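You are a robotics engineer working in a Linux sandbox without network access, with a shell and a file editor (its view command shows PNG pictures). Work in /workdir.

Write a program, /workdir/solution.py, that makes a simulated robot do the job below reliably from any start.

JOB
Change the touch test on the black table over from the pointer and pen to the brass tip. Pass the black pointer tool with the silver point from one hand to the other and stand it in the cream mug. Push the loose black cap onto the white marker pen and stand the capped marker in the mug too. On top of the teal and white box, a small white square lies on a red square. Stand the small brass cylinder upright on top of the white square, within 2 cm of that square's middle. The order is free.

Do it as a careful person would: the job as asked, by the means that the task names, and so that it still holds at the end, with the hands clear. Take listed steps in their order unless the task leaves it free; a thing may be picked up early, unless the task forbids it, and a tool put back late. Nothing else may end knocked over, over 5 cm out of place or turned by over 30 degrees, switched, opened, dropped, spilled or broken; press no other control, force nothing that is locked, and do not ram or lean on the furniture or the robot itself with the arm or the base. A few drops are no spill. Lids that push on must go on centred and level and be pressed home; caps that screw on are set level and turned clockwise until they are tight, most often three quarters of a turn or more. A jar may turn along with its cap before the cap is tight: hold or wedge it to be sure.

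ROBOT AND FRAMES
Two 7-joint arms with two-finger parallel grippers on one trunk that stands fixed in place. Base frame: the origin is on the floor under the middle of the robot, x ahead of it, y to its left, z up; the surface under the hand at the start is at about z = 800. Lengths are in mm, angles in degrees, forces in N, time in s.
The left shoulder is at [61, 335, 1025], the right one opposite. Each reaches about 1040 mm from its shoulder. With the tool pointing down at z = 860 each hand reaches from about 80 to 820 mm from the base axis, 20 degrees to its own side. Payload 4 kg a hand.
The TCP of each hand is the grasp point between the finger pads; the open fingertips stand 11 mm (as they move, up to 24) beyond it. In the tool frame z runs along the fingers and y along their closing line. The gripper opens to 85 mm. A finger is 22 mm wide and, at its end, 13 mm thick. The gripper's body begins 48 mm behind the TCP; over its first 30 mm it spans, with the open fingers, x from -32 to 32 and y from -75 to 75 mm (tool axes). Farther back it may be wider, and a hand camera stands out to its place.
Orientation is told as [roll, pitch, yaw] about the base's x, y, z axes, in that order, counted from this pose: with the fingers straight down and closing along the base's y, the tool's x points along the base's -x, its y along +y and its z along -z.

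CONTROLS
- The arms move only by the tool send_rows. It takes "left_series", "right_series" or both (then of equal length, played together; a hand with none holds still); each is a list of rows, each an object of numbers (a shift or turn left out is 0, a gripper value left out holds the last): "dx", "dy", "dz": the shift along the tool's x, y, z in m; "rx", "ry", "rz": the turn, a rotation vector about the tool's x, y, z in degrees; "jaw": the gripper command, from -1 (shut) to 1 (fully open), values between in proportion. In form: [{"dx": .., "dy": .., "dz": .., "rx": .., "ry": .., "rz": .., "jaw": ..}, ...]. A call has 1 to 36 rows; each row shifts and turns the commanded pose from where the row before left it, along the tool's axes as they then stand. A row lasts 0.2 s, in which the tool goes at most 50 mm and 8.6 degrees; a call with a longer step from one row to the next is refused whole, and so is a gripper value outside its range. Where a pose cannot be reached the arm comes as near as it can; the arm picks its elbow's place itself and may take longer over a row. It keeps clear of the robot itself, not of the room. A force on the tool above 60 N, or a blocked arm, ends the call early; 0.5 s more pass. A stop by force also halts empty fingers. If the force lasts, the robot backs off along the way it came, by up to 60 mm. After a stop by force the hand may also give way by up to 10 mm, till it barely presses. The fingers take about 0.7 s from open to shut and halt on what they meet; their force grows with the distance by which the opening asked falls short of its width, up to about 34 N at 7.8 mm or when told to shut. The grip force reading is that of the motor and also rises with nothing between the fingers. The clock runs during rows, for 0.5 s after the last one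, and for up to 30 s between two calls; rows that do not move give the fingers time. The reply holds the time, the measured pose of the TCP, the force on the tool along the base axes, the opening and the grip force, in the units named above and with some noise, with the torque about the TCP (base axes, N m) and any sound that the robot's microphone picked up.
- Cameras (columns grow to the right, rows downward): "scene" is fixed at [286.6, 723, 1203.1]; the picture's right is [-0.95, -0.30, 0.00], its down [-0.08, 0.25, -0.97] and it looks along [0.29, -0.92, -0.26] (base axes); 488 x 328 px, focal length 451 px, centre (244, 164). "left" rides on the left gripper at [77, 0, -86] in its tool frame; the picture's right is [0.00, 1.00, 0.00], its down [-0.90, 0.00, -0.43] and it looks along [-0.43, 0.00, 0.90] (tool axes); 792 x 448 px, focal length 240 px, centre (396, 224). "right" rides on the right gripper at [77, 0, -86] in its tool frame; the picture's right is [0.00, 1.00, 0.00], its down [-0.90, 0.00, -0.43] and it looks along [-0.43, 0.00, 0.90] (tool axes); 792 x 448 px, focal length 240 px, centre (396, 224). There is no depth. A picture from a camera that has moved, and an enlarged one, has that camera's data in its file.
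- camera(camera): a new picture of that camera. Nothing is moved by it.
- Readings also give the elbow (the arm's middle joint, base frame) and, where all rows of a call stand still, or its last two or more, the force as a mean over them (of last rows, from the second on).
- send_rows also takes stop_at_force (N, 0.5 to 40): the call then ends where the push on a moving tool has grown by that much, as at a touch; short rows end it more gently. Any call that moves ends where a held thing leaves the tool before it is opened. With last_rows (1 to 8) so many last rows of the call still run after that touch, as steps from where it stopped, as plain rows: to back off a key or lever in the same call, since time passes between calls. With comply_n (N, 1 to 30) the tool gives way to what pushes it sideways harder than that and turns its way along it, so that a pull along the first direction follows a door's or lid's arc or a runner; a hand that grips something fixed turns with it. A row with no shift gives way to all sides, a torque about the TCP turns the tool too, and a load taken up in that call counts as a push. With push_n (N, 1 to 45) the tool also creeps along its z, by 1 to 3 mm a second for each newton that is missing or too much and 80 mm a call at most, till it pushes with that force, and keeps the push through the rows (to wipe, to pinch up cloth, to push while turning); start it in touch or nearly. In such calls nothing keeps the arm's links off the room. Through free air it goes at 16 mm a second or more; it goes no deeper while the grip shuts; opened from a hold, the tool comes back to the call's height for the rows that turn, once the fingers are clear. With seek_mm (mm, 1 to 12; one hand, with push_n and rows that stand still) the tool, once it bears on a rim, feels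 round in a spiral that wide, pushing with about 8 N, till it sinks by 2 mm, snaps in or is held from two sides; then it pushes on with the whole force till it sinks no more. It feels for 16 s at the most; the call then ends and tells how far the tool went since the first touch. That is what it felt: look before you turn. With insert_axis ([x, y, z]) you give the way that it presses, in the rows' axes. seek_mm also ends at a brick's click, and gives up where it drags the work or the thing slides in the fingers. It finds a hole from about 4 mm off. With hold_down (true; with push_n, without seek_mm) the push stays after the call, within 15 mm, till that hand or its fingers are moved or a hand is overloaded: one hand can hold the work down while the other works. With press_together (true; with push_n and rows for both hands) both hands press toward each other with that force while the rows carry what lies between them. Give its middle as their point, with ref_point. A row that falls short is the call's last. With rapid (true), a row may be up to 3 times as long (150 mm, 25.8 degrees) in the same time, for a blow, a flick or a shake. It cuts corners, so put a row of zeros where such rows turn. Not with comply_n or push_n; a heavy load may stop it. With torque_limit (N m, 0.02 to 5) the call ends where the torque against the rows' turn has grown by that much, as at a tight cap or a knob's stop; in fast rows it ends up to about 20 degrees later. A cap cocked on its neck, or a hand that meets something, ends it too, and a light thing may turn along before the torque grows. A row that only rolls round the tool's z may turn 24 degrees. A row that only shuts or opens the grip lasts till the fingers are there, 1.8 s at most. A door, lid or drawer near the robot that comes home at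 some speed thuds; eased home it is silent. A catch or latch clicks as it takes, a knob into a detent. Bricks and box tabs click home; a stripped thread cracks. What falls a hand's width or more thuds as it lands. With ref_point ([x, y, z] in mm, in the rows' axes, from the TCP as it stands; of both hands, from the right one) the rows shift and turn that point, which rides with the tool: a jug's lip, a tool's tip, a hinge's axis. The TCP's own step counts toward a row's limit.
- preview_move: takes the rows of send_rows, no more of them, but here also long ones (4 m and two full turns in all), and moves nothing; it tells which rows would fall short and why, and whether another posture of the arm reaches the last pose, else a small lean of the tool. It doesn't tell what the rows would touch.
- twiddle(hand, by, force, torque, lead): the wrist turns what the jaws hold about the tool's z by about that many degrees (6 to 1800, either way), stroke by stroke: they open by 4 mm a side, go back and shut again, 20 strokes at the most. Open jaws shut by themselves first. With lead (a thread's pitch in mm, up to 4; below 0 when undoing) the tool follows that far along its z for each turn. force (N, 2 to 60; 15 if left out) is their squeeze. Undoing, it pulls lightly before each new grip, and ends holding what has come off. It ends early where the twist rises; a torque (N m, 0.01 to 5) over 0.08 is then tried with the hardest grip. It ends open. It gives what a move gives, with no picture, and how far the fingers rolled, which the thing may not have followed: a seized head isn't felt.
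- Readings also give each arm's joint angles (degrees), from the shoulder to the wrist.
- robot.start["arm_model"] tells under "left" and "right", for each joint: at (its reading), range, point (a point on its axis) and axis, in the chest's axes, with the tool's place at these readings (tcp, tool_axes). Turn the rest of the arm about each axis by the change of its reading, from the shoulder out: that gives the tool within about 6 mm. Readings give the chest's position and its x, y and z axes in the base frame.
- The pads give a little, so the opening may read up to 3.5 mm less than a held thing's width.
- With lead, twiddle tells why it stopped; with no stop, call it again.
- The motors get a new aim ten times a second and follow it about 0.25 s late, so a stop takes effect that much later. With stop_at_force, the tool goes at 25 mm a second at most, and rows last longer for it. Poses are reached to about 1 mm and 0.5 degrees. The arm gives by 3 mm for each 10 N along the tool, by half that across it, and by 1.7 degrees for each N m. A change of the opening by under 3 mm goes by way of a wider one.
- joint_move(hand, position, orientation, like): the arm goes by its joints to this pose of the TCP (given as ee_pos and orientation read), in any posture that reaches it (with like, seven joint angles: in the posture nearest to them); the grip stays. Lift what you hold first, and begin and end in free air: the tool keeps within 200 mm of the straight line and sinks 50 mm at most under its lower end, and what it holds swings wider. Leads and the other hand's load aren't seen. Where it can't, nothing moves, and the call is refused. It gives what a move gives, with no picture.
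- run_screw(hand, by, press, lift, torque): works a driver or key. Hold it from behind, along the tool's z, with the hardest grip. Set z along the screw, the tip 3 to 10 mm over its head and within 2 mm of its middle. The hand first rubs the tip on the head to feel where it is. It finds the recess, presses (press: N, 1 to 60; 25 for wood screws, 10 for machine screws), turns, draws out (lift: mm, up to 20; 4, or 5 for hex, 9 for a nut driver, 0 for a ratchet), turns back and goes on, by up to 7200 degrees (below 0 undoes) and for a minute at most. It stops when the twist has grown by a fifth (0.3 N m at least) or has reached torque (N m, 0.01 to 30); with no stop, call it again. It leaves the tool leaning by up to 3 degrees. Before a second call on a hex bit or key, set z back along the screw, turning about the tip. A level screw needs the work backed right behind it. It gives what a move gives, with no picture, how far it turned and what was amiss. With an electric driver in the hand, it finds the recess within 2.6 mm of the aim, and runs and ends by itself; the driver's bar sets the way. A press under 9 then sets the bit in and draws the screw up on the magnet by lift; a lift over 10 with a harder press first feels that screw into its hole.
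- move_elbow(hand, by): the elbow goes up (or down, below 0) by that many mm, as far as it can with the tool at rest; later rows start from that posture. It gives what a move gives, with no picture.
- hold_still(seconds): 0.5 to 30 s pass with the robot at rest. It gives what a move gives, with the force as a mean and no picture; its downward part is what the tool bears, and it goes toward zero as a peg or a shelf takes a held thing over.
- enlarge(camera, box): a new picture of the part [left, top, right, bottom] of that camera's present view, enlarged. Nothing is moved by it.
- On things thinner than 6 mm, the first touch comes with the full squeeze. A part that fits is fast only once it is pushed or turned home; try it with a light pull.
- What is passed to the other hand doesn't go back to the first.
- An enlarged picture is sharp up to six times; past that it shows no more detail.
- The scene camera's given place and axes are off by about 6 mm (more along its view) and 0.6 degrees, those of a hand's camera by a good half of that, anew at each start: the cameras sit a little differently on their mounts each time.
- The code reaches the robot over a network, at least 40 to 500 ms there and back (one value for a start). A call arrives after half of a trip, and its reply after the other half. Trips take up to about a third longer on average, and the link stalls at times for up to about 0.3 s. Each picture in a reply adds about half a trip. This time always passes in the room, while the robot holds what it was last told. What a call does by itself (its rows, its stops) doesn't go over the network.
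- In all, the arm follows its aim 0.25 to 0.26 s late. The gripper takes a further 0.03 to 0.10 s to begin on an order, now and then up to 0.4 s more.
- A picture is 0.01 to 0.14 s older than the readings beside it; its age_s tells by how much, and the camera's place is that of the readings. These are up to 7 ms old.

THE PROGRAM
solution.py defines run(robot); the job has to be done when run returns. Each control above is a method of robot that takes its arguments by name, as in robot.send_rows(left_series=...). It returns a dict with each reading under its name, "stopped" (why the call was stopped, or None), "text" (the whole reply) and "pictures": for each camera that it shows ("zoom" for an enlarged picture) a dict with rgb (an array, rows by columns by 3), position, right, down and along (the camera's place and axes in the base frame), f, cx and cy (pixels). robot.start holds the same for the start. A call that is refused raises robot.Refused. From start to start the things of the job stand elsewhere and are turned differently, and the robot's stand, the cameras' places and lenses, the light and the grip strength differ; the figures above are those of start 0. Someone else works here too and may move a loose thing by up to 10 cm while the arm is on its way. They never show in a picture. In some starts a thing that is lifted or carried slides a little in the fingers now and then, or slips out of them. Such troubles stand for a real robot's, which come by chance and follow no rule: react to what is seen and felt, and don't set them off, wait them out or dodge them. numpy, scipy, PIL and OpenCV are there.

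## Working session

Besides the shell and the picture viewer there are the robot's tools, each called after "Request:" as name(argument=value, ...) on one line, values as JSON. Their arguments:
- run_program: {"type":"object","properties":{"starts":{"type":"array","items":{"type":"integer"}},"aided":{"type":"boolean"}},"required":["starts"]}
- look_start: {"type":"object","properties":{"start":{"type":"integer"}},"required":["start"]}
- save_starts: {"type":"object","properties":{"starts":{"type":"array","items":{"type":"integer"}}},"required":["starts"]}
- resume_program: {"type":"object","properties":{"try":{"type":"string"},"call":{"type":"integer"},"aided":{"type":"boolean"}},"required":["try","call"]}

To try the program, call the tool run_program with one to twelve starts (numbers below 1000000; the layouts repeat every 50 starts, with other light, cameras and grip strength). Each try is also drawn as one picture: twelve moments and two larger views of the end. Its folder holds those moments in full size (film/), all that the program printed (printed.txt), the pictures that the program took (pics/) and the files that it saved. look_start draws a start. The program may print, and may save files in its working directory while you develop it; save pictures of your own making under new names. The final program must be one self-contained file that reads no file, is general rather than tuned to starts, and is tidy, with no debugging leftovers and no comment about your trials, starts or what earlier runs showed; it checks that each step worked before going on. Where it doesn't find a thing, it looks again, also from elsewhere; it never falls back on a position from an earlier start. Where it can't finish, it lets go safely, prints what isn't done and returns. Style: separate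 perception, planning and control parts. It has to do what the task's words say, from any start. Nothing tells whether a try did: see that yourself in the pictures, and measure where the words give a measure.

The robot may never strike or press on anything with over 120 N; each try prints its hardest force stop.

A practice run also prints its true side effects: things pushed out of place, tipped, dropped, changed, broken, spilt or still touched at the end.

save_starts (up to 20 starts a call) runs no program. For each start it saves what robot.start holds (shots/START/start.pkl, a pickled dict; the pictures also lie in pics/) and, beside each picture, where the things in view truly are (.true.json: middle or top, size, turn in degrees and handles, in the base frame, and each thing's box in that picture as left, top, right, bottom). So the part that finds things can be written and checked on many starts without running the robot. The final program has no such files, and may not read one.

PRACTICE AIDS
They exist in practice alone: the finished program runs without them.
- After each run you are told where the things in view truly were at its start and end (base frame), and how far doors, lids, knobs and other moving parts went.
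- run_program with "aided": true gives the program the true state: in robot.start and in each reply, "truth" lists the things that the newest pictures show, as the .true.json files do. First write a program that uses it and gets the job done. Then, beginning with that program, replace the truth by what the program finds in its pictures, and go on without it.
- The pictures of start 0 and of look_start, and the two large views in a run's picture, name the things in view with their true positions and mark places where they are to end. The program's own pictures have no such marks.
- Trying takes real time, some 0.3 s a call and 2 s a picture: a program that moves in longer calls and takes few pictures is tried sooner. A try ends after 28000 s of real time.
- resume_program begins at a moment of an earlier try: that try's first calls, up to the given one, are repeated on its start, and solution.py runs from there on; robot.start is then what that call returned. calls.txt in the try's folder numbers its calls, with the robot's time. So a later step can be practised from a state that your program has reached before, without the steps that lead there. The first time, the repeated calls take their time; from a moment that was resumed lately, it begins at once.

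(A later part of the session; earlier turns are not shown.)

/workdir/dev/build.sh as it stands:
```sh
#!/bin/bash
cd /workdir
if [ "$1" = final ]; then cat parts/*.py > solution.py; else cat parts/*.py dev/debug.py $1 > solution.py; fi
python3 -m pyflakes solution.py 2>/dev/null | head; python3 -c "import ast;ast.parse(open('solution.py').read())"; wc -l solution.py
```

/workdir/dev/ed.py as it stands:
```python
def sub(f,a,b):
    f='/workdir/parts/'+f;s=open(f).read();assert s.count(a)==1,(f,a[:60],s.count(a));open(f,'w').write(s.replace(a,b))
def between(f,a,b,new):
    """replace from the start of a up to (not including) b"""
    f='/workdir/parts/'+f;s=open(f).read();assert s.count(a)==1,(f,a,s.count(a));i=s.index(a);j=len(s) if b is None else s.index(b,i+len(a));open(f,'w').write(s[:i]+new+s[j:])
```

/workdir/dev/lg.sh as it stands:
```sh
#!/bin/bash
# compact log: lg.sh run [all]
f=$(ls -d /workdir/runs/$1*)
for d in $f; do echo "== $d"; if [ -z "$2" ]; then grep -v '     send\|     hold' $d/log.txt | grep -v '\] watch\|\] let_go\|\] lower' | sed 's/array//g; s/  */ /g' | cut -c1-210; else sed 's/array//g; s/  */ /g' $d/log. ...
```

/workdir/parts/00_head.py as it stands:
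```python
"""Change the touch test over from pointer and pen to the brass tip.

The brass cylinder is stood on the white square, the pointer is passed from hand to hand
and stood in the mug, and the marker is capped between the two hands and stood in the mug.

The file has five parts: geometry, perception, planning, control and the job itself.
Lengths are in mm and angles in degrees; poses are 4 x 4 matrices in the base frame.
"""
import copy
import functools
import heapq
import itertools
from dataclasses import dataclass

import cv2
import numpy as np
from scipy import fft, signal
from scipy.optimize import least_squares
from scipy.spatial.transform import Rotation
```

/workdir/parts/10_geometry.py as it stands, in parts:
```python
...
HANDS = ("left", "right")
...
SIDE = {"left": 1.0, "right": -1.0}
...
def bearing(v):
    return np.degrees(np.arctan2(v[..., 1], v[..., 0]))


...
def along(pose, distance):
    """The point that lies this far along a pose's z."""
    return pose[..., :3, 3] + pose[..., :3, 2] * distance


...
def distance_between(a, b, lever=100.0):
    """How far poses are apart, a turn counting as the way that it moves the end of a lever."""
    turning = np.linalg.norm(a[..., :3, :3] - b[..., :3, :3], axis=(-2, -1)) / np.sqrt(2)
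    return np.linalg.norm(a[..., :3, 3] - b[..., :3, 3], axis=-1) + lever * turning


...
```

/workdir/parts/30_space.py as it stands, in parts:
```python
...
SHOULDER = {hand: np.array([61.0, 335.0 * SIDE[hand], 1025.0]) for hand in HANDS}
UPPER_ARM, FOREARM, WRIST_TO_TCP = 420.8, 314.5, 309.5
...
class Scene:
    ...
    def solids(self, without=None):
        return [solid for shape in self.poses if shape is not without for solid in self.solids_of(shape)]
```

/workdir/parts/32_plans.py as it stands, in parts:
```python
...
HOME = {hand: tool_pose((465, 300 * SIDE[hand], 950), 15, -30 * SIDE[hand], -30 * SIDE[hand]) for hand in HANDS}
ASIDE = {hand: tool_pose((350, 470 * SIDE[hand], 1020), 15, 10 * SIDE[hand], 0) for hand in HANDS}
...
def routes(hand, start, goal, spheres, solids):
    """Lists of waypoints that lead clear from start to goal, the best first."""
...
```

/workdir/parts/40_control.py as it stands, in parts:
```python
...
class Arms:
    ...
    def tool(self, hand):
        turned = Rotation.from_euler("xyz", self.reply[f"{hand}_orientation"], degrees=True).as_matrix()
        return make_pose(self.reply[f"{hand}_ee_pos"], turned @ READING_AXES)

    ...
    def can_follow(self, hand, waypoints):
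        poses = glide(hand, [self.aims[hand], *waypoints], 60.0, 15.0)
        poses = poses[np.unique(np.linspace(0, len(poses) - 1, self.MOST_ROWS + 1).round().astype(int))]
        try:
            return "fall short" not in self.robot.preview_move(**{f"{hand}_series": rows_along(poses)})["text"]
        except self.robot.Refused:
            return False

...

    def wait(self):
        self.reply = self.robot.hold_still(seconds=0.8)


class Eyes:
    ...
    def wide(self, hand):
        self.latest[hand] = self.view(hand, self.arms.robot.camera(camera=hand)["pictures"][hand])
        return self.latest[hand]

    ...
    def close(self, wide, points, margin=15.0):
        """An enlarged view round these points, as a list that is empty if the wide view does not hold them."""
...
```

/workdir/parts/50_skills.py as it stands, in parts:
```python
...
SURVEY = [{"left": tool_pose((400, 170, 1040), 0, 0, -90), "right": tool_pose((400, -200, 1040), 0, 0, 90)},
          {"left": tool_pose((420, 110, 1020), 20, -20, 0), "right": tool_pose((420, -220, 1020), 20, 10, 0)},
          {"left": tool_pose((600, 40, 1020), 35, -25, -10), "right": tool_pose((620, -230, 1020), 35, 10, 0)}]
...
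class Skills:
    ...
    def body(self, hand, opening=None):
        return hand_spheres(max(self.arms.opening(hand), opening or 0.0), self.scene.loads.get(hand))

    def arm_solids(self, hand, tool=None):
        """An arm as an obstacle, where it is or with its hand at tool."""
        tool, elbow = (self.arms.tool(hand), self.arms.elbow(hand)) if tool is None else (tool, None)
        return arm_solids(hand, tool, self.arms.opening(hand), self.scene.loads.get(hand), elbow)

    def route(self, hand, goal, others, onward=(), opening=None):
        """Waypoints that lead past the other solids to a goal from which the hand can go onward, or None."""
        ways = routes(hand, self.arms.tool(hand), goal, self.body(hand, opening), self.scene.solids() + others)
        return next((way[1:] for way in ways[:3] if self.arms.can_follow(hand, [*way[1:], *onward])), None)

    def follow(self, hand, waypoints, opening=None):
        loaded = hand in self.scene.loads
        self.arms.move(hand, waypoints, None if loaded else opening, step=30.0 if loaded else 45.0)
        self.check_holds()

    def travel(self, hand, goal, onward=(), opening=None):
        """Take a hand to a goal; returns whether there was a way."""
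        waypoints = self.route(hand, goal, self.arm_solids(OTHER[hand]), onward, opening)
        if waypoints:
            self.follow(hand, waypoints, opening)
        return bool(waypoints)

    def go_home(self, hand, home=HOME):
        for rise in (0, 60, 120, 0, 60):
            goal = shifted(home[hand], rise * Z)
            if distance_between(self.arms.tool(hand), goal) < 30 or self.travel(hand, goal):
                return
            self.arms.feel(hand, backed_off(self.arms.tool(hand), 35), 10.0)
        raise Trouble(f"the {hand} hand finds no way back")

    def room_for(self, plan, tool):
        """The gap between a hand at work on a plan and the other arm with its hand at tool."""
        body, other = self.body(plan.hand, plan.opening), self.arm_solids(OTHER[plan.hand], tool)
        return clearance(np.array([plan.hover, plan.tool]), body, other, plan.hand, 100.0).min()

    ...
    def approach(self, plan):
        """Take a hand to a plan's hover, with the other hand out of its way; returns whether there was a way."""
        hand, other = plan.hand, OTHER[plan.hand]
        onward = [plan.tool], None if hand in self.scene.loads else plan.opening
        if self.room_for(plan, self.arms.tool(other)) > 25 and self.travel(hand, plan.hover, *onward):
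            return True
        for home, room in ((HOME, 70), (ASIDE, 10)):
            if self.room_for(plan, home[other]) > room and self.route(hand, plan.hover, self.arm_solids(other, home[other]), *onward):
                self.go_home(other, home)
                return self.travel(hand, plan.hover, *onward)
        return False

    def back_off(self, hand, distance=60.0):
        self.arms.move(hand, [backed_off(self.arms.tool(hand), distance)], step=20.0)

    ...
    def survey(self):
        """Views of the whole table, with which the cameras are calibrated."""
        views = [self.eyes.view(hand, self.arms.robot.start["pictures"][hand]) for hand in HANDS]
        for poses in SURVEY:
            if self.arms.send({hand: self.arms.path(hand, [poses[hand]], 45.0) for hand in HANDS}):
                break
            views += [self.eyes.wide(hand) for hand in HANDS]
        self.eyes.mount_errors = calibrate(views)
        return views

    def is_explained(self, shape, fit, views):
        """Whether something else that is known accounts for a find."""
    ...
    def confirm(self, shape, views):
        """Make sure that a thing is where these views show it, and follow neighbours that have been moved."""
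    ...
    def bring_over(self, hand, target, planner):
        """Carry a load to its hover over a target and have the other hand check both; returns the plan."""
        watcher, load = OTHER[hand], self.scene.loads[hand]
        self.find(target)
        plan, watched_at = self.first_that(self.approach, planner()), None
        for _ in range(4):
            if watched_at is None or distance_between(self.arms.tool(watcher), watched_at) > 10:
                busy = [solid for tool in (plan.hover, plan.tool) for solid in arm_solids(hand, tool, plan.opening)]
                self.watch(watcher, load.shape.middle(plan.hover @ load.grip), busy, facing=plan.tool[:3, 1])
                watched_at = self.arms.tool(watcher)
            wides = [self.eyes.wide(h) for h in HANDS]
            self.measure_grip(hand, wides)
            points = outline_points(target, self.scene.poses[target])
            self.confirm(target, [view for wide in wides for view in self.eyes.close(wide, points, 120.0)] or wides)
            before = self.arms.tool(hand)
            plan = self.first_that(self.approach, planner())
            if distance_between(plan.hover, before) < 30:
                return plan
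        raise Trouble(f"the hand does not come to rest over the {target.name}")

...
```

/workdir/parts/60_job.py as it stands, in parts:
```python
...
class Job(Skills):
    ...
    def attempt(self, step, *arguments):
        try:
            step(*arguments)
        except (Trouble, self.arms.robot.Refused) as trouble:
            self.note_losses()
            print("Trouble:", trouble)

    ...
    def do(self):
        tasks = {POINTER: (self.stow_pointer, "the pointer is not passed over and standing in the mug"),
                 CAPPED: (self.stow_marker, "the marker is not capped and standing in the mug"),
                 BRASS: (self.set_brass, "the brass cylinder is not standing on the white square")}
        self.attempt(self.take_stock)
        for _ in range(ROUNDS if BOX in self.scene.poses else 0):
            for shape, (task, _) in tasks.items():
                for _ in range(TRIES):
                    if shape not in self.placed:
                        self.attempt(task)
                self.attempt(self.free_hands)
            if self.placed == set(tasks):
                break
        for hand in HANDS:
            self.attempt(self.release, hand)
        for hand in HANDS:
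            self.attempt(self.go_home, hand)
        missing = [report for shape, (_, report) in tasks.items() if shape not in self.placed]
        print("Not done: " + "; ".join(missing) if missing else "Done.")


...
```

Request:
run_program(starts=[15,29,16], aided=true)

```text
start 15: the program ran to its end; ended at 11 s after 3 calls; force stops 0; side effects: none; picture: runs/022_start15/film.png
truly, at the start (base frame, mm): black pointer tool middle [474.0, -90.0, 811.0], turned 57.0 degrees; mug middle [641.0, -336.0, 847.0], turned 70.0 degrees; white marker pen middle [572.0, -136.0, 808.0], turned -2.0 degrees; brass test cylinder middle [676.0, -162.0, 820.0], turned -157.0 degrees; white square middle [640.0, 190.0, 894.0], turned 0.0 degrees; lamp head middle [648.0, 285.0, 1375.0], turned to 0.0 degrees (shut -25.0, open 25.0); red test square middle [640.0, 190.0, 886.0], turned 0.0 degrees; black marker cap middle [449.0, -180.0, 821.0], turned 0.0 degrees; teal and white box middle [653.0, 217.0, 840.0], turned -1.0 degrees; camera lead middle [828.0, 189.0, 1028.0]
truly, at the end (base frame, mm): black pointer tool middle [474.0, -90.0, 811.0], turned 57.0 degrees; mug middle [641.0, -336.0, 847.0], turned 70.0 degrees; white marker pen middle [572.0, -136.0, 808.0], turned -2.0 degrees; brass test cylinder middle [676.0, -162.0, 820.0], turned -157.0 degrees; white square middle [640.0, 190.0, 894.0], turned 0.0 degrees; black marker cap middle [449.0, -180.0, 821.0], turned 0.0 degrees; red test square middle [640.0, 190.0, 886.0], turned 0.0 degrees; teal and white box middle [653.0, 217.0, 840.0], turned -1.0 degrees; lamp swivel foot middle [658.0, 428.0, 890.0], turned to 0.0 degrees (shut -60.0, open 60.0); lower lamp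 arm middle [598.0, 513.0, 1084.0], turned to 0.0 degrees (shut -20.0, open 20.0); camera lead middle [828.0, 189.0, 1028.0]; lamp head middle [648.0, 285.0, 1375.0], turned to 0.0 degrees (shut -25.0, open 25.0)
truly, parts that move: lamp head turns from -25 (shut) to 25 (open) degrees: 0 at the start, 0 to 0 on the way, 0 at the end; lamp swivel foot turns from -60 (shut) to 60 (open) degrees: 0 at the start, 0 to 0 on the way, 0 at the end; lower lamp arm turns from -20 (shut) to 20 (open) degrees: 0 at the start, 0 to 0 on the way, 0 at the end
before 3.2 left [ 399.6  170.  1040.3] [32, 10, 8, 96, -2, 74, 66] de 8
before 3.2 right [ 399.8 -199.6 1039.8] [146, -15, 114, 100, 14, 74, 56] de 70
['time_s: 4.6']
['time_s: 11.4']
after 11.4 left [ 399.6  169.8 1040.2] [24, 10, -1, 96, 0, 74, 65] de 1
after 11.4 right [ 399.5 -200.4 1039.8] [16, 9, -6, 98, 1, 73, 68] de 10

start 29: the program ran to its end; ended at 11 s after 3 calls; force stops 0; side effects: none; picture: runs/022_start29/film.png
truly, at the start (base frame, mm): black pointer tool middle [627.0, -57.0, 811.0], turned 82.0 degrees; mug middle [747.0, -227.0, 847.0], turned -6.0 degrees; white marker pen middle [572.0, -136.0, 808.0], turned -2.0 degrees; brass test cylinder middle [516.0, -176.0, 820.0], turned -26.0 degrees; white square middle [640.0, 190.0, 894.0], turned 0.0 degrees; red test square middle [640.0, 190.0, 886.0], turned 0.0 degrees; teal and white box middle [653.0, 217.0, 840.0], turned -1.0 degrees; lamp head middle [648.0, 285.0, 1375.0], turned to 0.0 degrees (shut -25.0, open 25.0); black marker cap middle [449.0, -180.0, 821.0], turned 0.0 degrees; camera lead middle [828.0, 189.0, 1028.0]; lower lamp arm middle [598.0, 513.0, 1084.0], turned to 0.0 degrees (shut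 -20.0, open 20.0); lamp swivel foot middle [658.0, 428.0, 890.0], turned to 0.0 degrees (shut -60.0, open 60.0)
truly, at the end (base frame, mm): black pointer tool middle [627.0, -57.0, 811.0], turned 82.0 degrees; mug middle [747.0, -227.0, 847.0], turned -6.0 degrees; white marker pen middle [572.0, -136.0, 808.0], turned -2.0 degrees; brass test cylinder middle [516.0, -176.0, 820.0], turned -26.0 degrees; white square middle [640.0, 190.0, 894.0], turned 0.0 degrees; black marker cap middle [449.0, -180.0, 821.0], turned 0.0 degrees; red test square middle [640.0, 190.0, 886.0], turned 0.0 degrees; teal and white box middle [653.0, 217.0, 840.0], turned -1.0 degrees; lamp swivel foot middle [658.0, 428.0, 890.0], turned to 0.0 degrees (shut -60.0, open 60.0); lower lamp arm middle [598.0, 513.0, 1084.0], turned to 0.0 degrees (shut -20.0, open 20.0); camera lead middle [828.0, 189.0, 1028.0]; lamp head middle [648.0, 285.0, 1375.0], turned to 0.0 degrees (shut -25.0, open 25.0)
truly, parts that move: lamp head turns from -25 (shut) to 25 (open) degrees: 0 at the start, 0 to 0 on the way, 0 at the end; lower lamp arm turns from -20 (shut) to 20 (open) degrees: 0 at the start, 0 to 0 on the way, 0 at the end; lamp swivel foot turns from -60 (shut) to 60 (open) degrees: 0 at the start, 0 to 0 on the way, 0 at the end
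before 3.2 left [ 399.6  170.3 1041.3] [12, 11, -16, 96, 3, 74, 62] de 19
before 3.2 right [ 400.3 -199.1 1040.8] [148, -14, 118, 99, 13, 74, 57] de 64
['time_s: 4.5']
['time_s: 11.3']
after 11.3 left [ 399.5  170.1 1041.3] [20, 10, -6, 96, 1, 74, 64] de 9
after 11.3 right [ 400.5 -199.5 1040.2] [15, 9, -7, 98, 1, 73, 68] de 7

start 16: the program ran to its end; ended at 8 s after 3 calls; force stops 0; side effects: none; picture: runs/022_start16/film.png
truly, at the start (base frame, mm): black pointer tool middle [594.0, -34.0, 811.0], turned 4.0 degrees; mug middle [580.0, -333.0, 847.0], turned 146.0 degrees; white marker pen middle [572.0, -136.0, 808.0], turned -2.0 degrees; brass test cylinder middle [440.0, -92.0, 820.0], turned 22.0 degrees; white square middle [640.0, 190.0, 894.0], turned 0.0 degrees; red test square middle [640.0, 190.0, 886.0], turned 0.0 degrees; teal and white box middle [653.0, 217.0, 840.0], turned -1.0 degrees; black marker cap middle [449.0, -180.0, 821.0], turned 0.0 degrees; camera lead middle [828.0, 189.0, 1028.0]; lamp head middle [648.0, 285.0, 1375.0], turned to 0.0 degrees (shut -25.0, open 25.0); lamp swivel foot middle [658.0, 428.0, 890.0], turned to 0.0 degrees (shut -60.0, open 60.0); lower lamp arm middle [598.0, 513.0, 1084.0], turned to 0.0 degrees (shut -20.0, open 20.0)
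truly, at the end (base frame, mm): black pointer tool middle [594.0, -34.0, 811.0], turned 4.0 degrees; mug middle [580.0, -333.0, 847.0], turned 146.0 degrees; white marker pen middle [572.0, -136.0, 808.0], turned -2.0 degrees; brass test cylinder middle [440.0, -92.0, 820.0], turned 22.0 degrees; white square middle [640.0, 190.0, 894.0], turned 0.0 degrees; black marker cap middle [449.0, -180.0, 821.0], turned 0.0 degrees; red test square middle [640.0, 190.0, 886.0], turned 0.0 degrees; teal and white box middle [653.0, 217.0, 840.0], turned -1.0 degrees; lamp swivel foot middle [658.0, 428.0, 890.0], turned to 0.0 degrees (shut -60.0, open 60.0); lower lamp arm middle [598.0, 513.0, 1084.0], turned to 0.0 degrees (shut -20.0, open 20.0); camera lead middle [828.0, 189.0, 1028.0]; lamp head middle [648.0, 285.0, 1375.0], turned to 0.0 degrees (shut -25.0, open 25.0)
truly, parts that move: lamp head turns from -25 (shut) to 25 (open) degrees: 0 at the start, 0 to 0 on the way, 0 at the end; lamp swivel foot turns from -60 (shut) to 60 (open) degrees: 0 at the start, 0 to 0 on the way, 0 at the end; lower lamp arm turns from -20 (shut) to 20 (open) degrees: 0 at the start, 0 to 0 on the way, 0 at the end
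before 3.4 left [ 400.   168.8 1039.5] [17, 11, -10, 96, 2, 74, 63] de 12
before 3.4 right [ 400.2 -201.  1039. ] [-24, 16, -57, 97, 14, 74, 54] de 78
['time_s: 4.7']
['time_s: 7.9']
after 7.9 left [ 400.   168.8 1039.4] [20, 11, -6, 96, 1, 74, 64] de 10
after 7.9 right [ 399.6 -201.2 1039.2] [13, 9, -9, 98, 2, 73, 67] de 11
```

View /workdir/runs/022_start15/film.png

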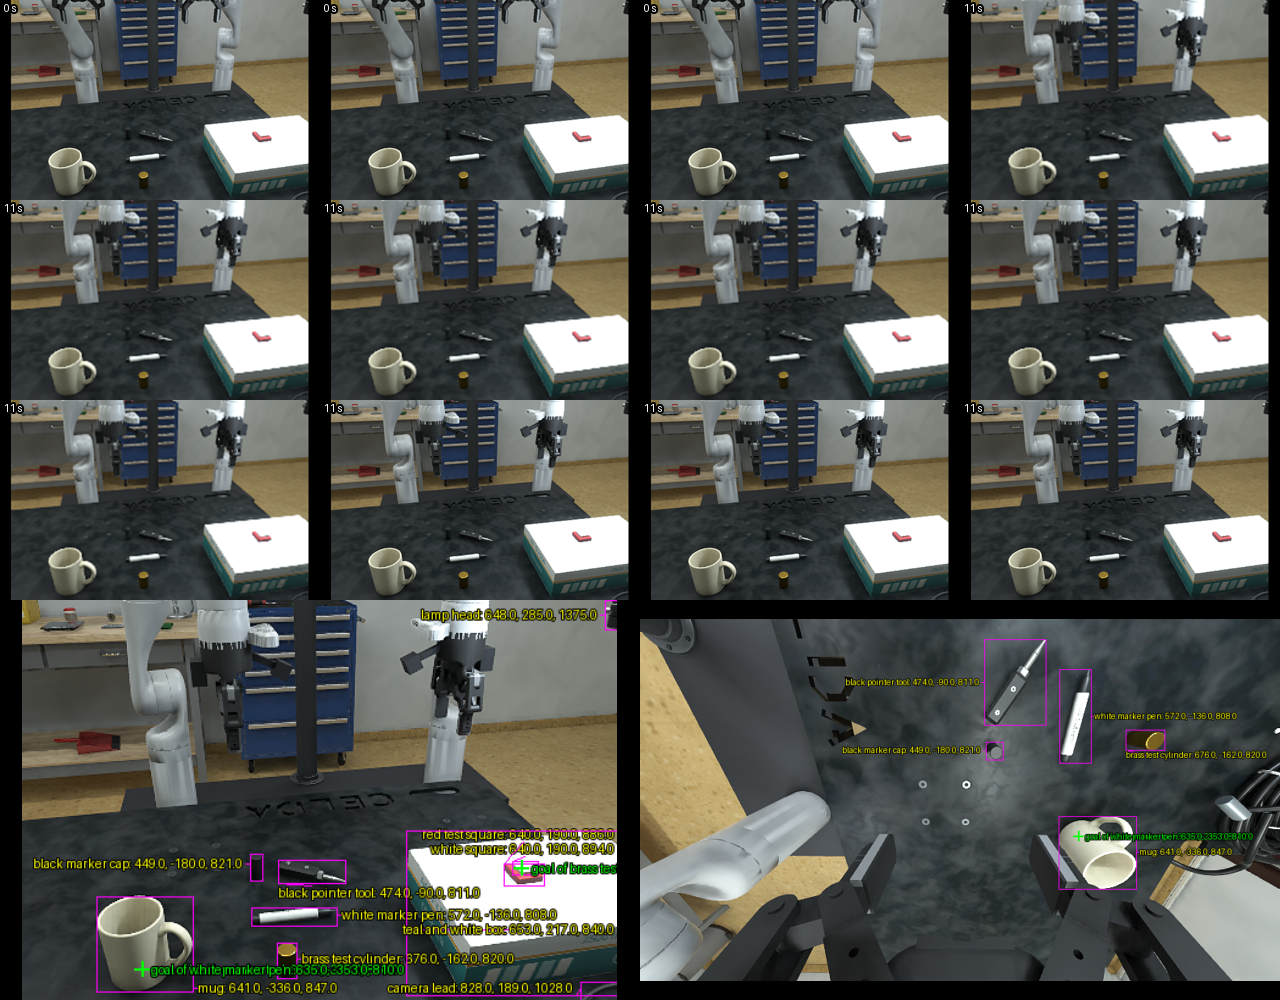

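```bash
cd /workdir; dev/lg.sh 021_start14 all | grep -n 'hand_on' | tail -1; dev/lg.sh 021_start14 all | awk '/hand_on/{c++} c==2' | grep -v preview | sed 's/ w .* q / q /' | cut -c1-150 | head -30
```

```text
121:[127 219s c87] hand_on right
[127 219s c87] hand_on right
[128 220s c87] send 2 r[420. 0. 910.] tilt 45 az 100 tw 45 q [-20, 47, -56, 110, -13, 29, 33] de 192 
[129 222s c87] send 6 r[428. -47. 961.] tilt 45 az 100 tw 45 q [-29, 41, -60, 107, -14, 40, 34] de 184 
[129 222s c87] bring_over left mug
[129 222s c87] plan 1.5 l[ 529. -235. 948.] tilt 38 az -43 tw -46 34.0 
[132 222s c88] plan 1.5 l[ 531. -233. 948.] tilt 38 az -61 tw -66 34.0 
[135 222s c89] plan 1.6 l[ 531. -220. 947.] tilt 41 az -38 tw -34 34.0 
[138 222s c89] plan 1.6 l[ 533. -218. 947.] tilt 42 az -55 tw -55 34.0 
[141 222s c90] plan 1.7 l[ 535. -217. 947.] tilt 42 az -72 tw -76 34.0 
[144 222s c90] plan 1.7 l[ 519. -232. 947.] tilt 42 az -25 tw -25 34.0 
[147 222s c91] plan 1.7 l[ 518. -244. 947.] tilt 39 az -46 tw -57 34.0 
[150 222s c91] plan 1.7 l[ 530. -222. 947.] tilt 40 az -21 tw -13 34.0 
[153 222s c92] TROUBLE in bring_over no way was found to get there
[153 222s c92] stow_marker 
[153 222s c92] bring_over left mug
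[153 222s c92] plan 1.5 l[ 529. -235. 948.] tilt 38 az -43 tw -46 34.0 
[156 222s c93] plan 1.5 l[ 531. -233. 948.] tilt 38 az -61 tw -66 34.0 
[159 222s c94] plan 1.6 l[ 531. -220. 947.] tilt 41 az -38 tw -34 34.0 
[162 222s c94] plan 1.6 l[ 533. -218. 947.] tilt 42 az -55 tw -55 34.0 
[165 222s c95] plan 1.7 l[ 535. -217. 947.] tilt 42 az -72 tw -76 34.0 
[168 222s c96] plan 1.7 l[ 519. -232. 947.] tilt 42 az -25 tw -25 34.0 
[171 222s c96] plan 1.7 l[ 518. -244. 947.] tilt 39 az -46 tw -57 34.0 
[174 222s c97] plan 1.7 l[ 530. -222. 947.] tilt 40 az -21 tw -13 34.0 
[177 222s c97] TROUBLE in bring_over no way was found to get there
[177 222s c97] stow_marker 
[177 222s c98] bring_over left mug
[177 222s c98] plan 1.5 l[ 529. -235. 948.] tilt 38 az -43 tw -46 34.0 
[180 222s c98] plan 1.5 l[ 531. -233. 948.] tilt 38 az -61 tw -66 34.0 
[183 222s c99] plan 1.6 l[ 531. -220. 947.] tilt 41 az -38 tw -34 34.0 
[186 222s c100] plan 1.6 l[ 533. -218. 947.] tilt 42 az -55 tw -55 34.0 
```

```bash
cd /workdir/dev; cat > e1.py <<'EOF'
from ed import *
f='40_control.py'
sub(f,'''    def wait(self):
''','''    def unwind(self, hand):
        """Bring an arm whose shoulder is much twisted into a plain elbow-up posture; its hand must be in free air."""
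        angles, reply = self.reply[f"{hand}_joint angles"], self.reply
        if abs(angles[2]) > 40:
            swivel = -SIDE[hand] * bearing(along(self.tool(hand), -WRIST_TO_TCP) - SHOULDER[hand])
            like = [float(swivel), 15, 0, angles[3], 0, angles[5], angles[6]]
            with contextlib.suppress(self.robot.Refused):
                self.reply = self.robot.joint_move(hand=hand, position=reply[f"{hand}_ee_pos"],
                                                   orientation=reply[f"{hand}_orientation"], like=like)
            self.aims[hand] = self.tool(hand)

    def wait(self):
''')
sub('00_head.py','import copy\n','import contextlib\nimport copy\n')
f='50_skills.py'
between(f,'    def route(self','    def follow(','''    def ways(self, hand, goal, others, opening):
        return routes(hand, self.arms.tool(hand), goal, self.body(hand, opening), self.scene.solids() + others)

    def route(self, hand, goal, others, onward=(), opening=None):
        """Waypoints that lead past the other solids to a goal from which the hand can go onward, or None."""
        ways = self.ways(hand, goal, others, opening)
        return next((way[1:] for way in ways[:3] if self.arms.can_follow(hand, [*way[1:], *onward])), None)

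''')
between(f,'''        onward = [plan.tool], None if hand''','    def back_off','''        opening = None if hand in self.scene.loads else plan.opening
        if self.room_for(plan, self.arms.tool(other)) > 25 and self.travel(hand, plan.hover, [plan.tool], opening):
            return True
        for home, room in ((HOME, 70), (ASIDE, 10)):
            if (distance_between(self.arms.tool(other), home[other]) > 30 and self.room_for(plan, home[other]) > room
                    and self.ways(hand, plan.hover, self.arm_solids(other, home[other]), opening)):
                self.go_home(other, home)
                return self.travel(hand, plan.hover, [plan.tool], opening)
        return False

    def regroup(self):
        """Take both arms aside and into their plain postures."""
        for hand in HANDS:
            self.go_home(hand, ASIDE)
            self.arms.unwind(hand)

''')
sub(f,'''                break
            views += [self.eyes.wide(hand) for hand in HANDS]
''','''                break
            views += [self.eyes.wide(hand) for hand in HANDS]
            for hand in HANDS if poses is SURVEY[0] else ():
                self.arms.unwind(hand)
''')
sub(f,'''            self.confirm(target, [view for wide in wides for view in self.eyes.close(wide, points, 120.0)] or wides)
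''','''            closes = [view for wide in wides for view in self.eyes.close(wide, points, 120.0)]
            self.confirm(target, [self.eyes.latest[watcher], *closes])
''')
f='60_job.py'
sub(f,'''                self.attempt(self.free_hands)
''','''                self.attempt(self.free_hands)
                if shape not in self.placed:
                    self.attempt(self.regroup)
''')
EOF
python3 e1.py; cd ..; dev/build.sh
```

```text
2286 solution.py
```

Request:
run_program(starts=[15,19,20,21,22,23])

```text
start 15: the program ran to its end; ended at 299 s after 177 calls; force stops 0; side effects: none; picture: runs/023_start15/film.png
truly, at the start (base frame, mm): black pointer tool middle [474.0, -90.0, 811.0], turned 57.0 degrees; mug middle [641.0, -336.0, 847.0], turned 70.0 degrees; white marker pen middle [572.0, -136.0, 808.0], turned -2.0 degrees; brass test cylinder middle [676.0, -162.0, 820.0], turned -157.0 degrees; white square middle [640.0, 190.0, 894.0], turned 0.0 degrees; lamp head middle [648.0, 285.0, 1375.0], turned to 0.0 degrees (shut -25.0, open 25.0); red test square middle [640.0, 190.0, 886.0], turned 0.0 degrees; black marker cap middle [449.0, -180.0, 821.0], turned 0.0 degrees; teal and white box middle [653.0, 217.0, 840.0], turned -1.0 degrees; camera lead middle [828.0, 189.0, 1028.0]
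truly, at the end (base frame, mm): black pointer tool middle [629.0, -339.0, 865.0], turned -72.0 degrees; mug middle [641.0, -336.0, 847.0], turned 70.0 degrees; white marker pen middle [615.0, -361.0, 871.0], turned 15.0 degrees; brass test cylinder middle [638.0, 190.0, 917.0], turned -157.0 degrees; white square middle [640.0, 190.0, 894.0], turned 0.0 degrees; black marker cap middle [601.0, -359.0, 926.0], turned -6.0 degrees; red test square middle [640.0, 190.0, 886.0], turned 0.0 degrees; teal and white box middle [653.0, 217.0, 840.0], turned -1.0 degrees; lamp swivel foot middle [658.0, 428.0, 890.0], turned to 0.0 degrees (shut -60.0, open 60.0); camera lead middle [828.0, 189.0, 1028.0]
truly, parts that move: lamp head turns from -25 (shut) to 25 (open) degrees: 0 at the start, 0 to 0 on the way, 0 at the end; lamp swivel foot turns from -60 (shut) to 60 (open) degrees: 0 at the start, 0 to 0 on the way, 0 at the end; lower lamp arm turns from -20 (shut) to 20 (open) degrees: 0 at the start, 0 to 0 on the way, 0 at the end; upper lamp arm turns from -25 (shut) to 25 (open) degrees: 0 at the start, 0 to 0 on the way, 0 at the end
Done.
placed 3 calls 177 cpu 74

start 19: the program ran to its end; ended at 323 s after 204 calls; force stops 0; side effects: none; picture: runs/023_start19/film.png
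truly, at the start (base frame, mm): black pointer tool middle [697.0, -6.0, 811.0], turned -175.0 degrees; mug middle [732.0, -305.0, 847.0], turned -28.0 degrees; white marker pen middle [572.0, -136.0, 808.0], turned -2.0 degrees; brass test cylinder middle [369.0, 44.0, 820.0], turned 5.0 degrees; white square middle [640.0, 190.0, 894.0], turned 0.0 degrees; red test square middle [640.0, 190.0, 886.0], turned 0.0 degrees; teal and white box middle [653.0, 217.0, 840.0], turned -1.0 degrees; black marker cap middle [449.0, -180.0, 821.0], turned 0.0 degrees; lamp head middle [648.0, 285.0, 1375.0], turned to 0.0 degrees (shut -25.0, open 25.0); camera lead middle [828.0, 189.0, 1028.0]; lower lamp arm middle [598.0, 513.0, 1084.0], turned to 0.0 degrees (shut -20.0, open 20.0); lamp swivel foot middle [658.0, 428.0, 890.0], turned to 0.0 degrees (shut -60.0, open 60.0)
truly, at the end (base frame, mm): black pointer tool middle [703.0, -289.0, 865.0], turned -34.0 degrees; mug middle [732.0, -305.0, 847.0], turned -28.0 degrees; white marker pen middle [729.0, -291.0, 871.0], turned 52.0 degrees; brass test cylinder middle [640.0, 191.0, 917.0], turned -35.0 degrees; white square middle [639.0, 190.0, 894.0], turned 0.0 degrees; red test square middle [640.0, 190.0, 886.0], turned 0.0 degrees; teal and white box middle [653.0, 217.0, 840.0], turned -1.0 degrees; black marker cap middle [728.0, -292.0, 928.0], turned 33.0 degrees; camera lead middle [828.0, 189.0, 1028.0]
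truly, parts that move: lamp head turns from -25 (shut) to 25 (open) degrees: 0 at the start, 0 to 0 on the way, 0 at the end; lower lamp arm turns from -20 (shut) to 20 (open) degrees: 0 at the start, 0 to 0 on the way, 0 at the end; lamp swivel foot turns from -60 (shut) to 60 (open) degrees: 0 at the start, 0 to 0 on the way, 0 at the end; upper lamp arm turns from -25 (shut) to 25 (open) degrees: 0 at the start, 0 to 0 on the way, 0 at the end
Done.
placed 3 calls 204 cpu 79

start 20: the program ran to its end; ended at 299 s after 196 calls; force stops 0; side effects: none; picture: runs/023_start20/film.png
truly, at the start (base frame, mm): black pointer tool middle [851.0, -56.0, 811.0], turned 151.0 degrees; mug middle [731.0, -237.0, 847.0], turned -45.0 degrees; white marker pen middle [572.0, -136.0, 808.0], turned -2.0 degrees; brass test cylinder middle [674.0, -15.0, 820.0], turned 180.0 degrees; white square middle [640.0, 190.0, 894.0], turned 0.0 degrees; black marker cap middle [449.0, -180.0, 821.0], turned 0.0 degrees; lamp head middle [648.0, 285.0, 1375.0], turned to 0.0 degrees (shut -25.0, open 25.0); red test square middle [640.0, 190.0, 886.0], turned 0.0 degrees; teal and white box middle [653.0, 217.0, 840.0], turned -1.0 degrees
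truly, at the end (base frame, mm): black pointer tool middle [733.0, -226.0, 865.0], turned -172.0 degrees; mug middle [731.0, -237.0, 847.0], turned -45.0 degrees; white marker pen middle [696.0, -224.0, 872.0], turned 40.0 degrees; brass test cylinder middle [641.0, 193.0, 917.0], turned 180.0 degrees; white square middle [641.0, 190.0, 894.0], turned 0.0 degrees; red test square middle [640.0, 190.0, 886.0], turned 0.0 degrees; teal and white box middle [653.0, 217.0, 840.0], turned -1.0 degrees; lamp swivel foot middle [658.0, 428.0, 890.0], turned to 0.0 degrees (shut -60.0, open 60.0); black marker cap middle [684.0, -223.0, 927.0], turned 18.0 degrees; lower lamp arm middle [598.0, 513.0, 1084.0], turned to 0.0 degrees (shut -20.0, open 20.0); camera lead middle [828.0, 189.0, 1028.0]; upper lamp arm middle [593.0, 519.0, 1245.0], turned to 0.0 degrees (shut -25.0, open 25.0)
truly, parts that move: lamp head turns from -25 (shut) to 25 (open) degrees: 0 at the start, 0 to 0 on the way, 0 at the end; lamp swivel foot turns from -60 (shut) to 60 (open) degrees: 0 at the start, 0 to 0 on the way, 0 at the end; lower lamp arm turns from -20 (shut) to 20 (open) degrees: 0 at the start, 0 to 0 on the way, 0 at the end; upper lamp arm turns from -25 (shut) to 25 (open) degrees: 0 at the start, 0 to 0 on the way, 0 at the end
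Trouble: the fingers did not close properly on the pointer
Done.
placed 3 calls 196 cpu 74

start 21: the program ran to its end; ended at 370 s after 185 calls; force stops 0; side effects: none; picture: runs/023_start21/film.png
truly, at the start (base frame, mm): black pointer tool middle [837.0, 11.0, 811.0], turned 107.0 degrees; mug middle [552.0, -328.0, 847.0], turned -80.0 degrees; white marker pen middle [572.0, -136.0, 808.0], turned -2.0 degrees; brass test cylinder middle [417.0, -21.0, 820.0], turned -116.0 degrees; white square middle [640.0, 190.0, 894.0], turned 0.0 degrees; red test square middle [640.0, 190.0, 886.0], turned 0.0 degrees; lamp head middle [648.0, 285.0, 1375.0], turned to 0.0 degrees (shut -25.0, open 25.0); teal and white box middle [653.0, 217.0, 840.0], turned -1.0 degrees; black marker cap middle [449.0, -180.0, 821.0], turned 0.0 degrees; lower lamp arm middle [598.0, 513.0, 1084.0], turned to 0.0 degrees (shut -20.0, open 20.0); camera lead middle [828.0, 189.0, 1028.0]; lamp swivel foot middle [658.0, 428.0, 890.0], turned to 0.0 degrees (shut -60.0, open 60.0)
truly, at the end (base frame, mm): black pointer tool middle [542.0, -297.0, 865.0], turned -58.0 degrees; mug middle [552.0, -328.0, 847.0], turned -80.0 degrees; white marker pen middle [565.0, -310.0, 871.0], turned 28.0 degrees; brass test cylinder middle [641.0, 192.0, 917.0], turned -71.0 degrees; white square middle [640.0, 190.0, 894.0], turned 0.0 degrees; black marker cap middle [564.0, -310.0, 928.0], turned 6.0 degrees; red test square middle [640.0, 190.0, 886.0], turned 0.0 degrees; teal and white box middle [653.0, 217.0, 840.0], turned -1.0 degrees; lamp swivel foot middle [658.0, 428.0, 890.0], turned to 0.0 degrees (shut -60.0, open 60.0); lower lamp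 arm middle [598.0, 513.0, 1084.0], turned to 0.0 degrees (shut -20.0, open 20.0); camera lead middle [828.0, 189.0, 1028.0]
truly, parts that move: lamp head turns from -25 (shut) to 25 (open) degrees: 0 at the start, 0 to 0 on the way, 0 at the end; lower lamp arm turns from -20 (shut) to 20 (open) degrees: 0 at the start, 0 to 0 on the way, 0 at the end; lamp swivel foot turns from -60 (shut) to 60 (open) degrees: 0 at the start, 0 to 0 on the way, 0 at the end; upper lamp arm turns from -25 (shut) to 25 (open) degrees: 0 at the start, 0 to 0 on the way, 0 at the end
Done.
placed 3 calls 185 cpu 74

start 22: the program ran to its end; ended at 306 s after 199 calls; force stops 0; side effects: none; picture: runs/023_start22/film.png
truly, at the start (base frame, mm): black pointer tool middle [675.0, 7.0, 811.0], turned 18.0 degrees; mug middle [696.0, -170.0, 847.0], turned 158.0 degrees; white marker pen middle [572.0, -86.0, 808.0], turned -2.0 degrees; brass test cylinder middle [775.0, 26.0, 820.0], turned 14.0 degrees; white square middle [640.0, 240.0, 894.0], turned 0.0 degrees; black marker cap middle [449.0, -130.0, 821.0], turned 0.0 degrees; lamp head middle [648.0, 335.0, 1375.0], turned to 0.0 degrees (shut -25.0, open 25.0); red test square middle [640.0, 240.0, 886.0], turned 0.0 degrees
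truly, at the end (base frame, mm): black pointer tool middle [701.0, -171.0, 864.0], turned -60.0 degrees; mug middle [696.0, -170.0, 847.0], turned 158.0 degrees; white marker pen middle [727.0, -171.0, 871.0], turned 48.0 degrees; brass test cylinder middle [641.0, 241.0, 917.0], turned 14.0 degrees; white square middle [640.0, 240.0, 894.0], turned 0.0 degrees; red test square middle [640.0, 240.0, 886.0], turned 0.0 degrees; teal and white box middle [653.0, 267.0, 840.0], turned -1.0 degrees; lamp swivel foot middle [658.0, 478.0, 890.0], turned to 0.0 degrees (shut -60.0, open 60.0); black marker cap middle [726.0, -171.0, 928.0], turned 25.0 degrees; lower lamp arm middle [598.0, 563.0, 1084.0], turned to 0.0 degrees (shut -20.0, open 20.0); camera lead middle [828.0, 239.0, 1028.0]; upper lamp arm middle [593.0, 569.0, 1245.0], turned to 0.0 degrees (shut -25.0, open 25.0)
truly, parts that move: lamp head turns from -25 (shut) to 25 (open) degrees: 0 at the start, 0 to 0 on the way, 0 at the end; lamp swivel foot turns from -60 (shut) to 60 (open) degrees: 0 at the start, 0 to 0 on the way, 0 at the end; lower lamp arm turns from -20 (shut) to 20 (open) degrees: 0 at the start, 0 to 0 on the way, 0 at the end; upper lamp arm turns from -25 (shut) to 25 (open) degrees: 0 at the start, 0 to 0 on the way, 0 at the end
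Trouble: the pointer slipped out of the fingers
Done.
placed 3 calls 199 cpu 74

start 23: the program ran to its end; ended at 663 s after 434 calls; force stops 7, the hardest at 74 N; side effects: marker/cap on the floor; picture: runs/023_start23/film.png
truly, at the start (base frame, mm): black pointer tool middle [740.0, -9.0, 811.0], turned 27.0 degrees; mug middle [730.0, -209.0, 847.0], turned 20.0 degrees; white marker pen middle [622.0, -136.0, 808.0], turned -2.0 degrees; brass test cylinder middle [454.0, -147.0, 820.0], turned -177.0 degrees; white square middle [690.0, 190.0, 894.0], turned 0.0 degrees; black marker cap middle [499.0, -180.0, 821.0], turned 0.0 degrees; lamp head middle [698.0, 285.0, 1375.0], turned to 0.0 degrees (shut -25.0, open 25.0); red test square middle [690.0, 190.0, 886.0], turned 0.0 degrees
truly, at the end (base frame, mm): black pointer tool middle [716.0, -215.0, 858.0], turned -46.0 degrees; mug middle [730.0, -209.0, 847.0], turned 20.0 degrees; white marker pen middle [442.0, -1.0, 809.0], turned 121.0 degrees; brass test cylinder middle [690.0, 191.0, 917.0], turned -149.0 degrees; white square middle [690.0, 190.0, 894.0], turned 0.0 degrees; red test square middle [690.0, 190.0, 886.0], turned 0.0 degrees; teal and white box middle [703.0, 217.0, 840.0], turned -1.0 degrees; lamp swivel foot middle [708.0, 428.0, 890.0], turned to 0.0 degrees (shut -60.0, open 60.0); lower lamp arm middle [648.0, 513.0, 1084.0], turned to 0.0 degrees (shut -20.0, open 20.0); upper lamp arm middle [643.0, 519.0, 1245.0], turned to 0.0 degrees (shut -25.0, open 25.0); camera lead middle [878.0, 189.0, 1028.0]
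truly, parts that move: lamp head turns from -25 (shut) to 25 (open) degrees: 0 at the start, 0 to 0 on the way, 0 at the end; lower lamp arm turns from -20 (shut) to 20 (open) degrees: 0 at the start, 0 to 0 on the way, 0 at the end; lamp swivel foot turns from -60 (shut) to 60 (open) degrees: 0 at the start, 0 to 0 on the way, 0 at the end; upper lamp arm turns from -25 (shut) to 25 (open) degrees: 0 at the start, 0 to 0 on the way, 0 at the end; conveyor drive shaft turns from 0 (shut) to 360 (open) degrees: 0 at the start, 0 to 0 on the way, 0 at the end
Trouble: the cap slipped out of the fingers
Trouble: the cap did not go on
Trouble: the left hand did not get through: stopped in row 4 (left hand): the held thing left the tool; the commanded pose is now the measured one
Trouble: the cap is no longer where it was
Trouble: the cap is no longer where it was
Trouble: the cap does not stay in one place
Trouble: the cap does not stay in one place
Trouble: the cap is no longer where it was
Trouble: the left hand did not get through: stopped in row 9 (left hand): the force on the tool passed its limit at 62 N (the readings are from after the stop); the commanded pose is now the measured one
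Trouble: the left hand did not get through: stopped in row 18 (left hand): the force on the tool passed its limit at 68 N (the readings are from after the stop); the commanded pose is now the measured one
Trouble: the left hand did not get through: stopped in row 3 (left hand): the force on the tool passed its limit at 66 N (the readings are from after the stop); the commanded pose is now the measured one
Trouble: the left hand did not get through: stopped in row 2 (left hand): the force on the tool passed its limit at 66 N (the readings are from after the stop); the commanded pose is now the measured one
Trouble: the left hand did not get through: stopped in row 17 (left hand): the force on the tool passed its limit at 70 N (the readings are from after the stop); the commanded pose is now the measured one
Trouble: the left hand did not get through: stopped in row 3 (left hand): the force on the tool passed its limit at 72 N (the readings are from after the stop); the commanded pose is now the measured one
Trouble: the left hand did not get through: stopped in row 2 (left hand): the force on the tool passed its limit at 74 N (the readings are from after the stop); the commanded pose is now the measured one
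Not done: the marker is not capped and standing in the mug
placed 2 calls 434 cpu 149
```

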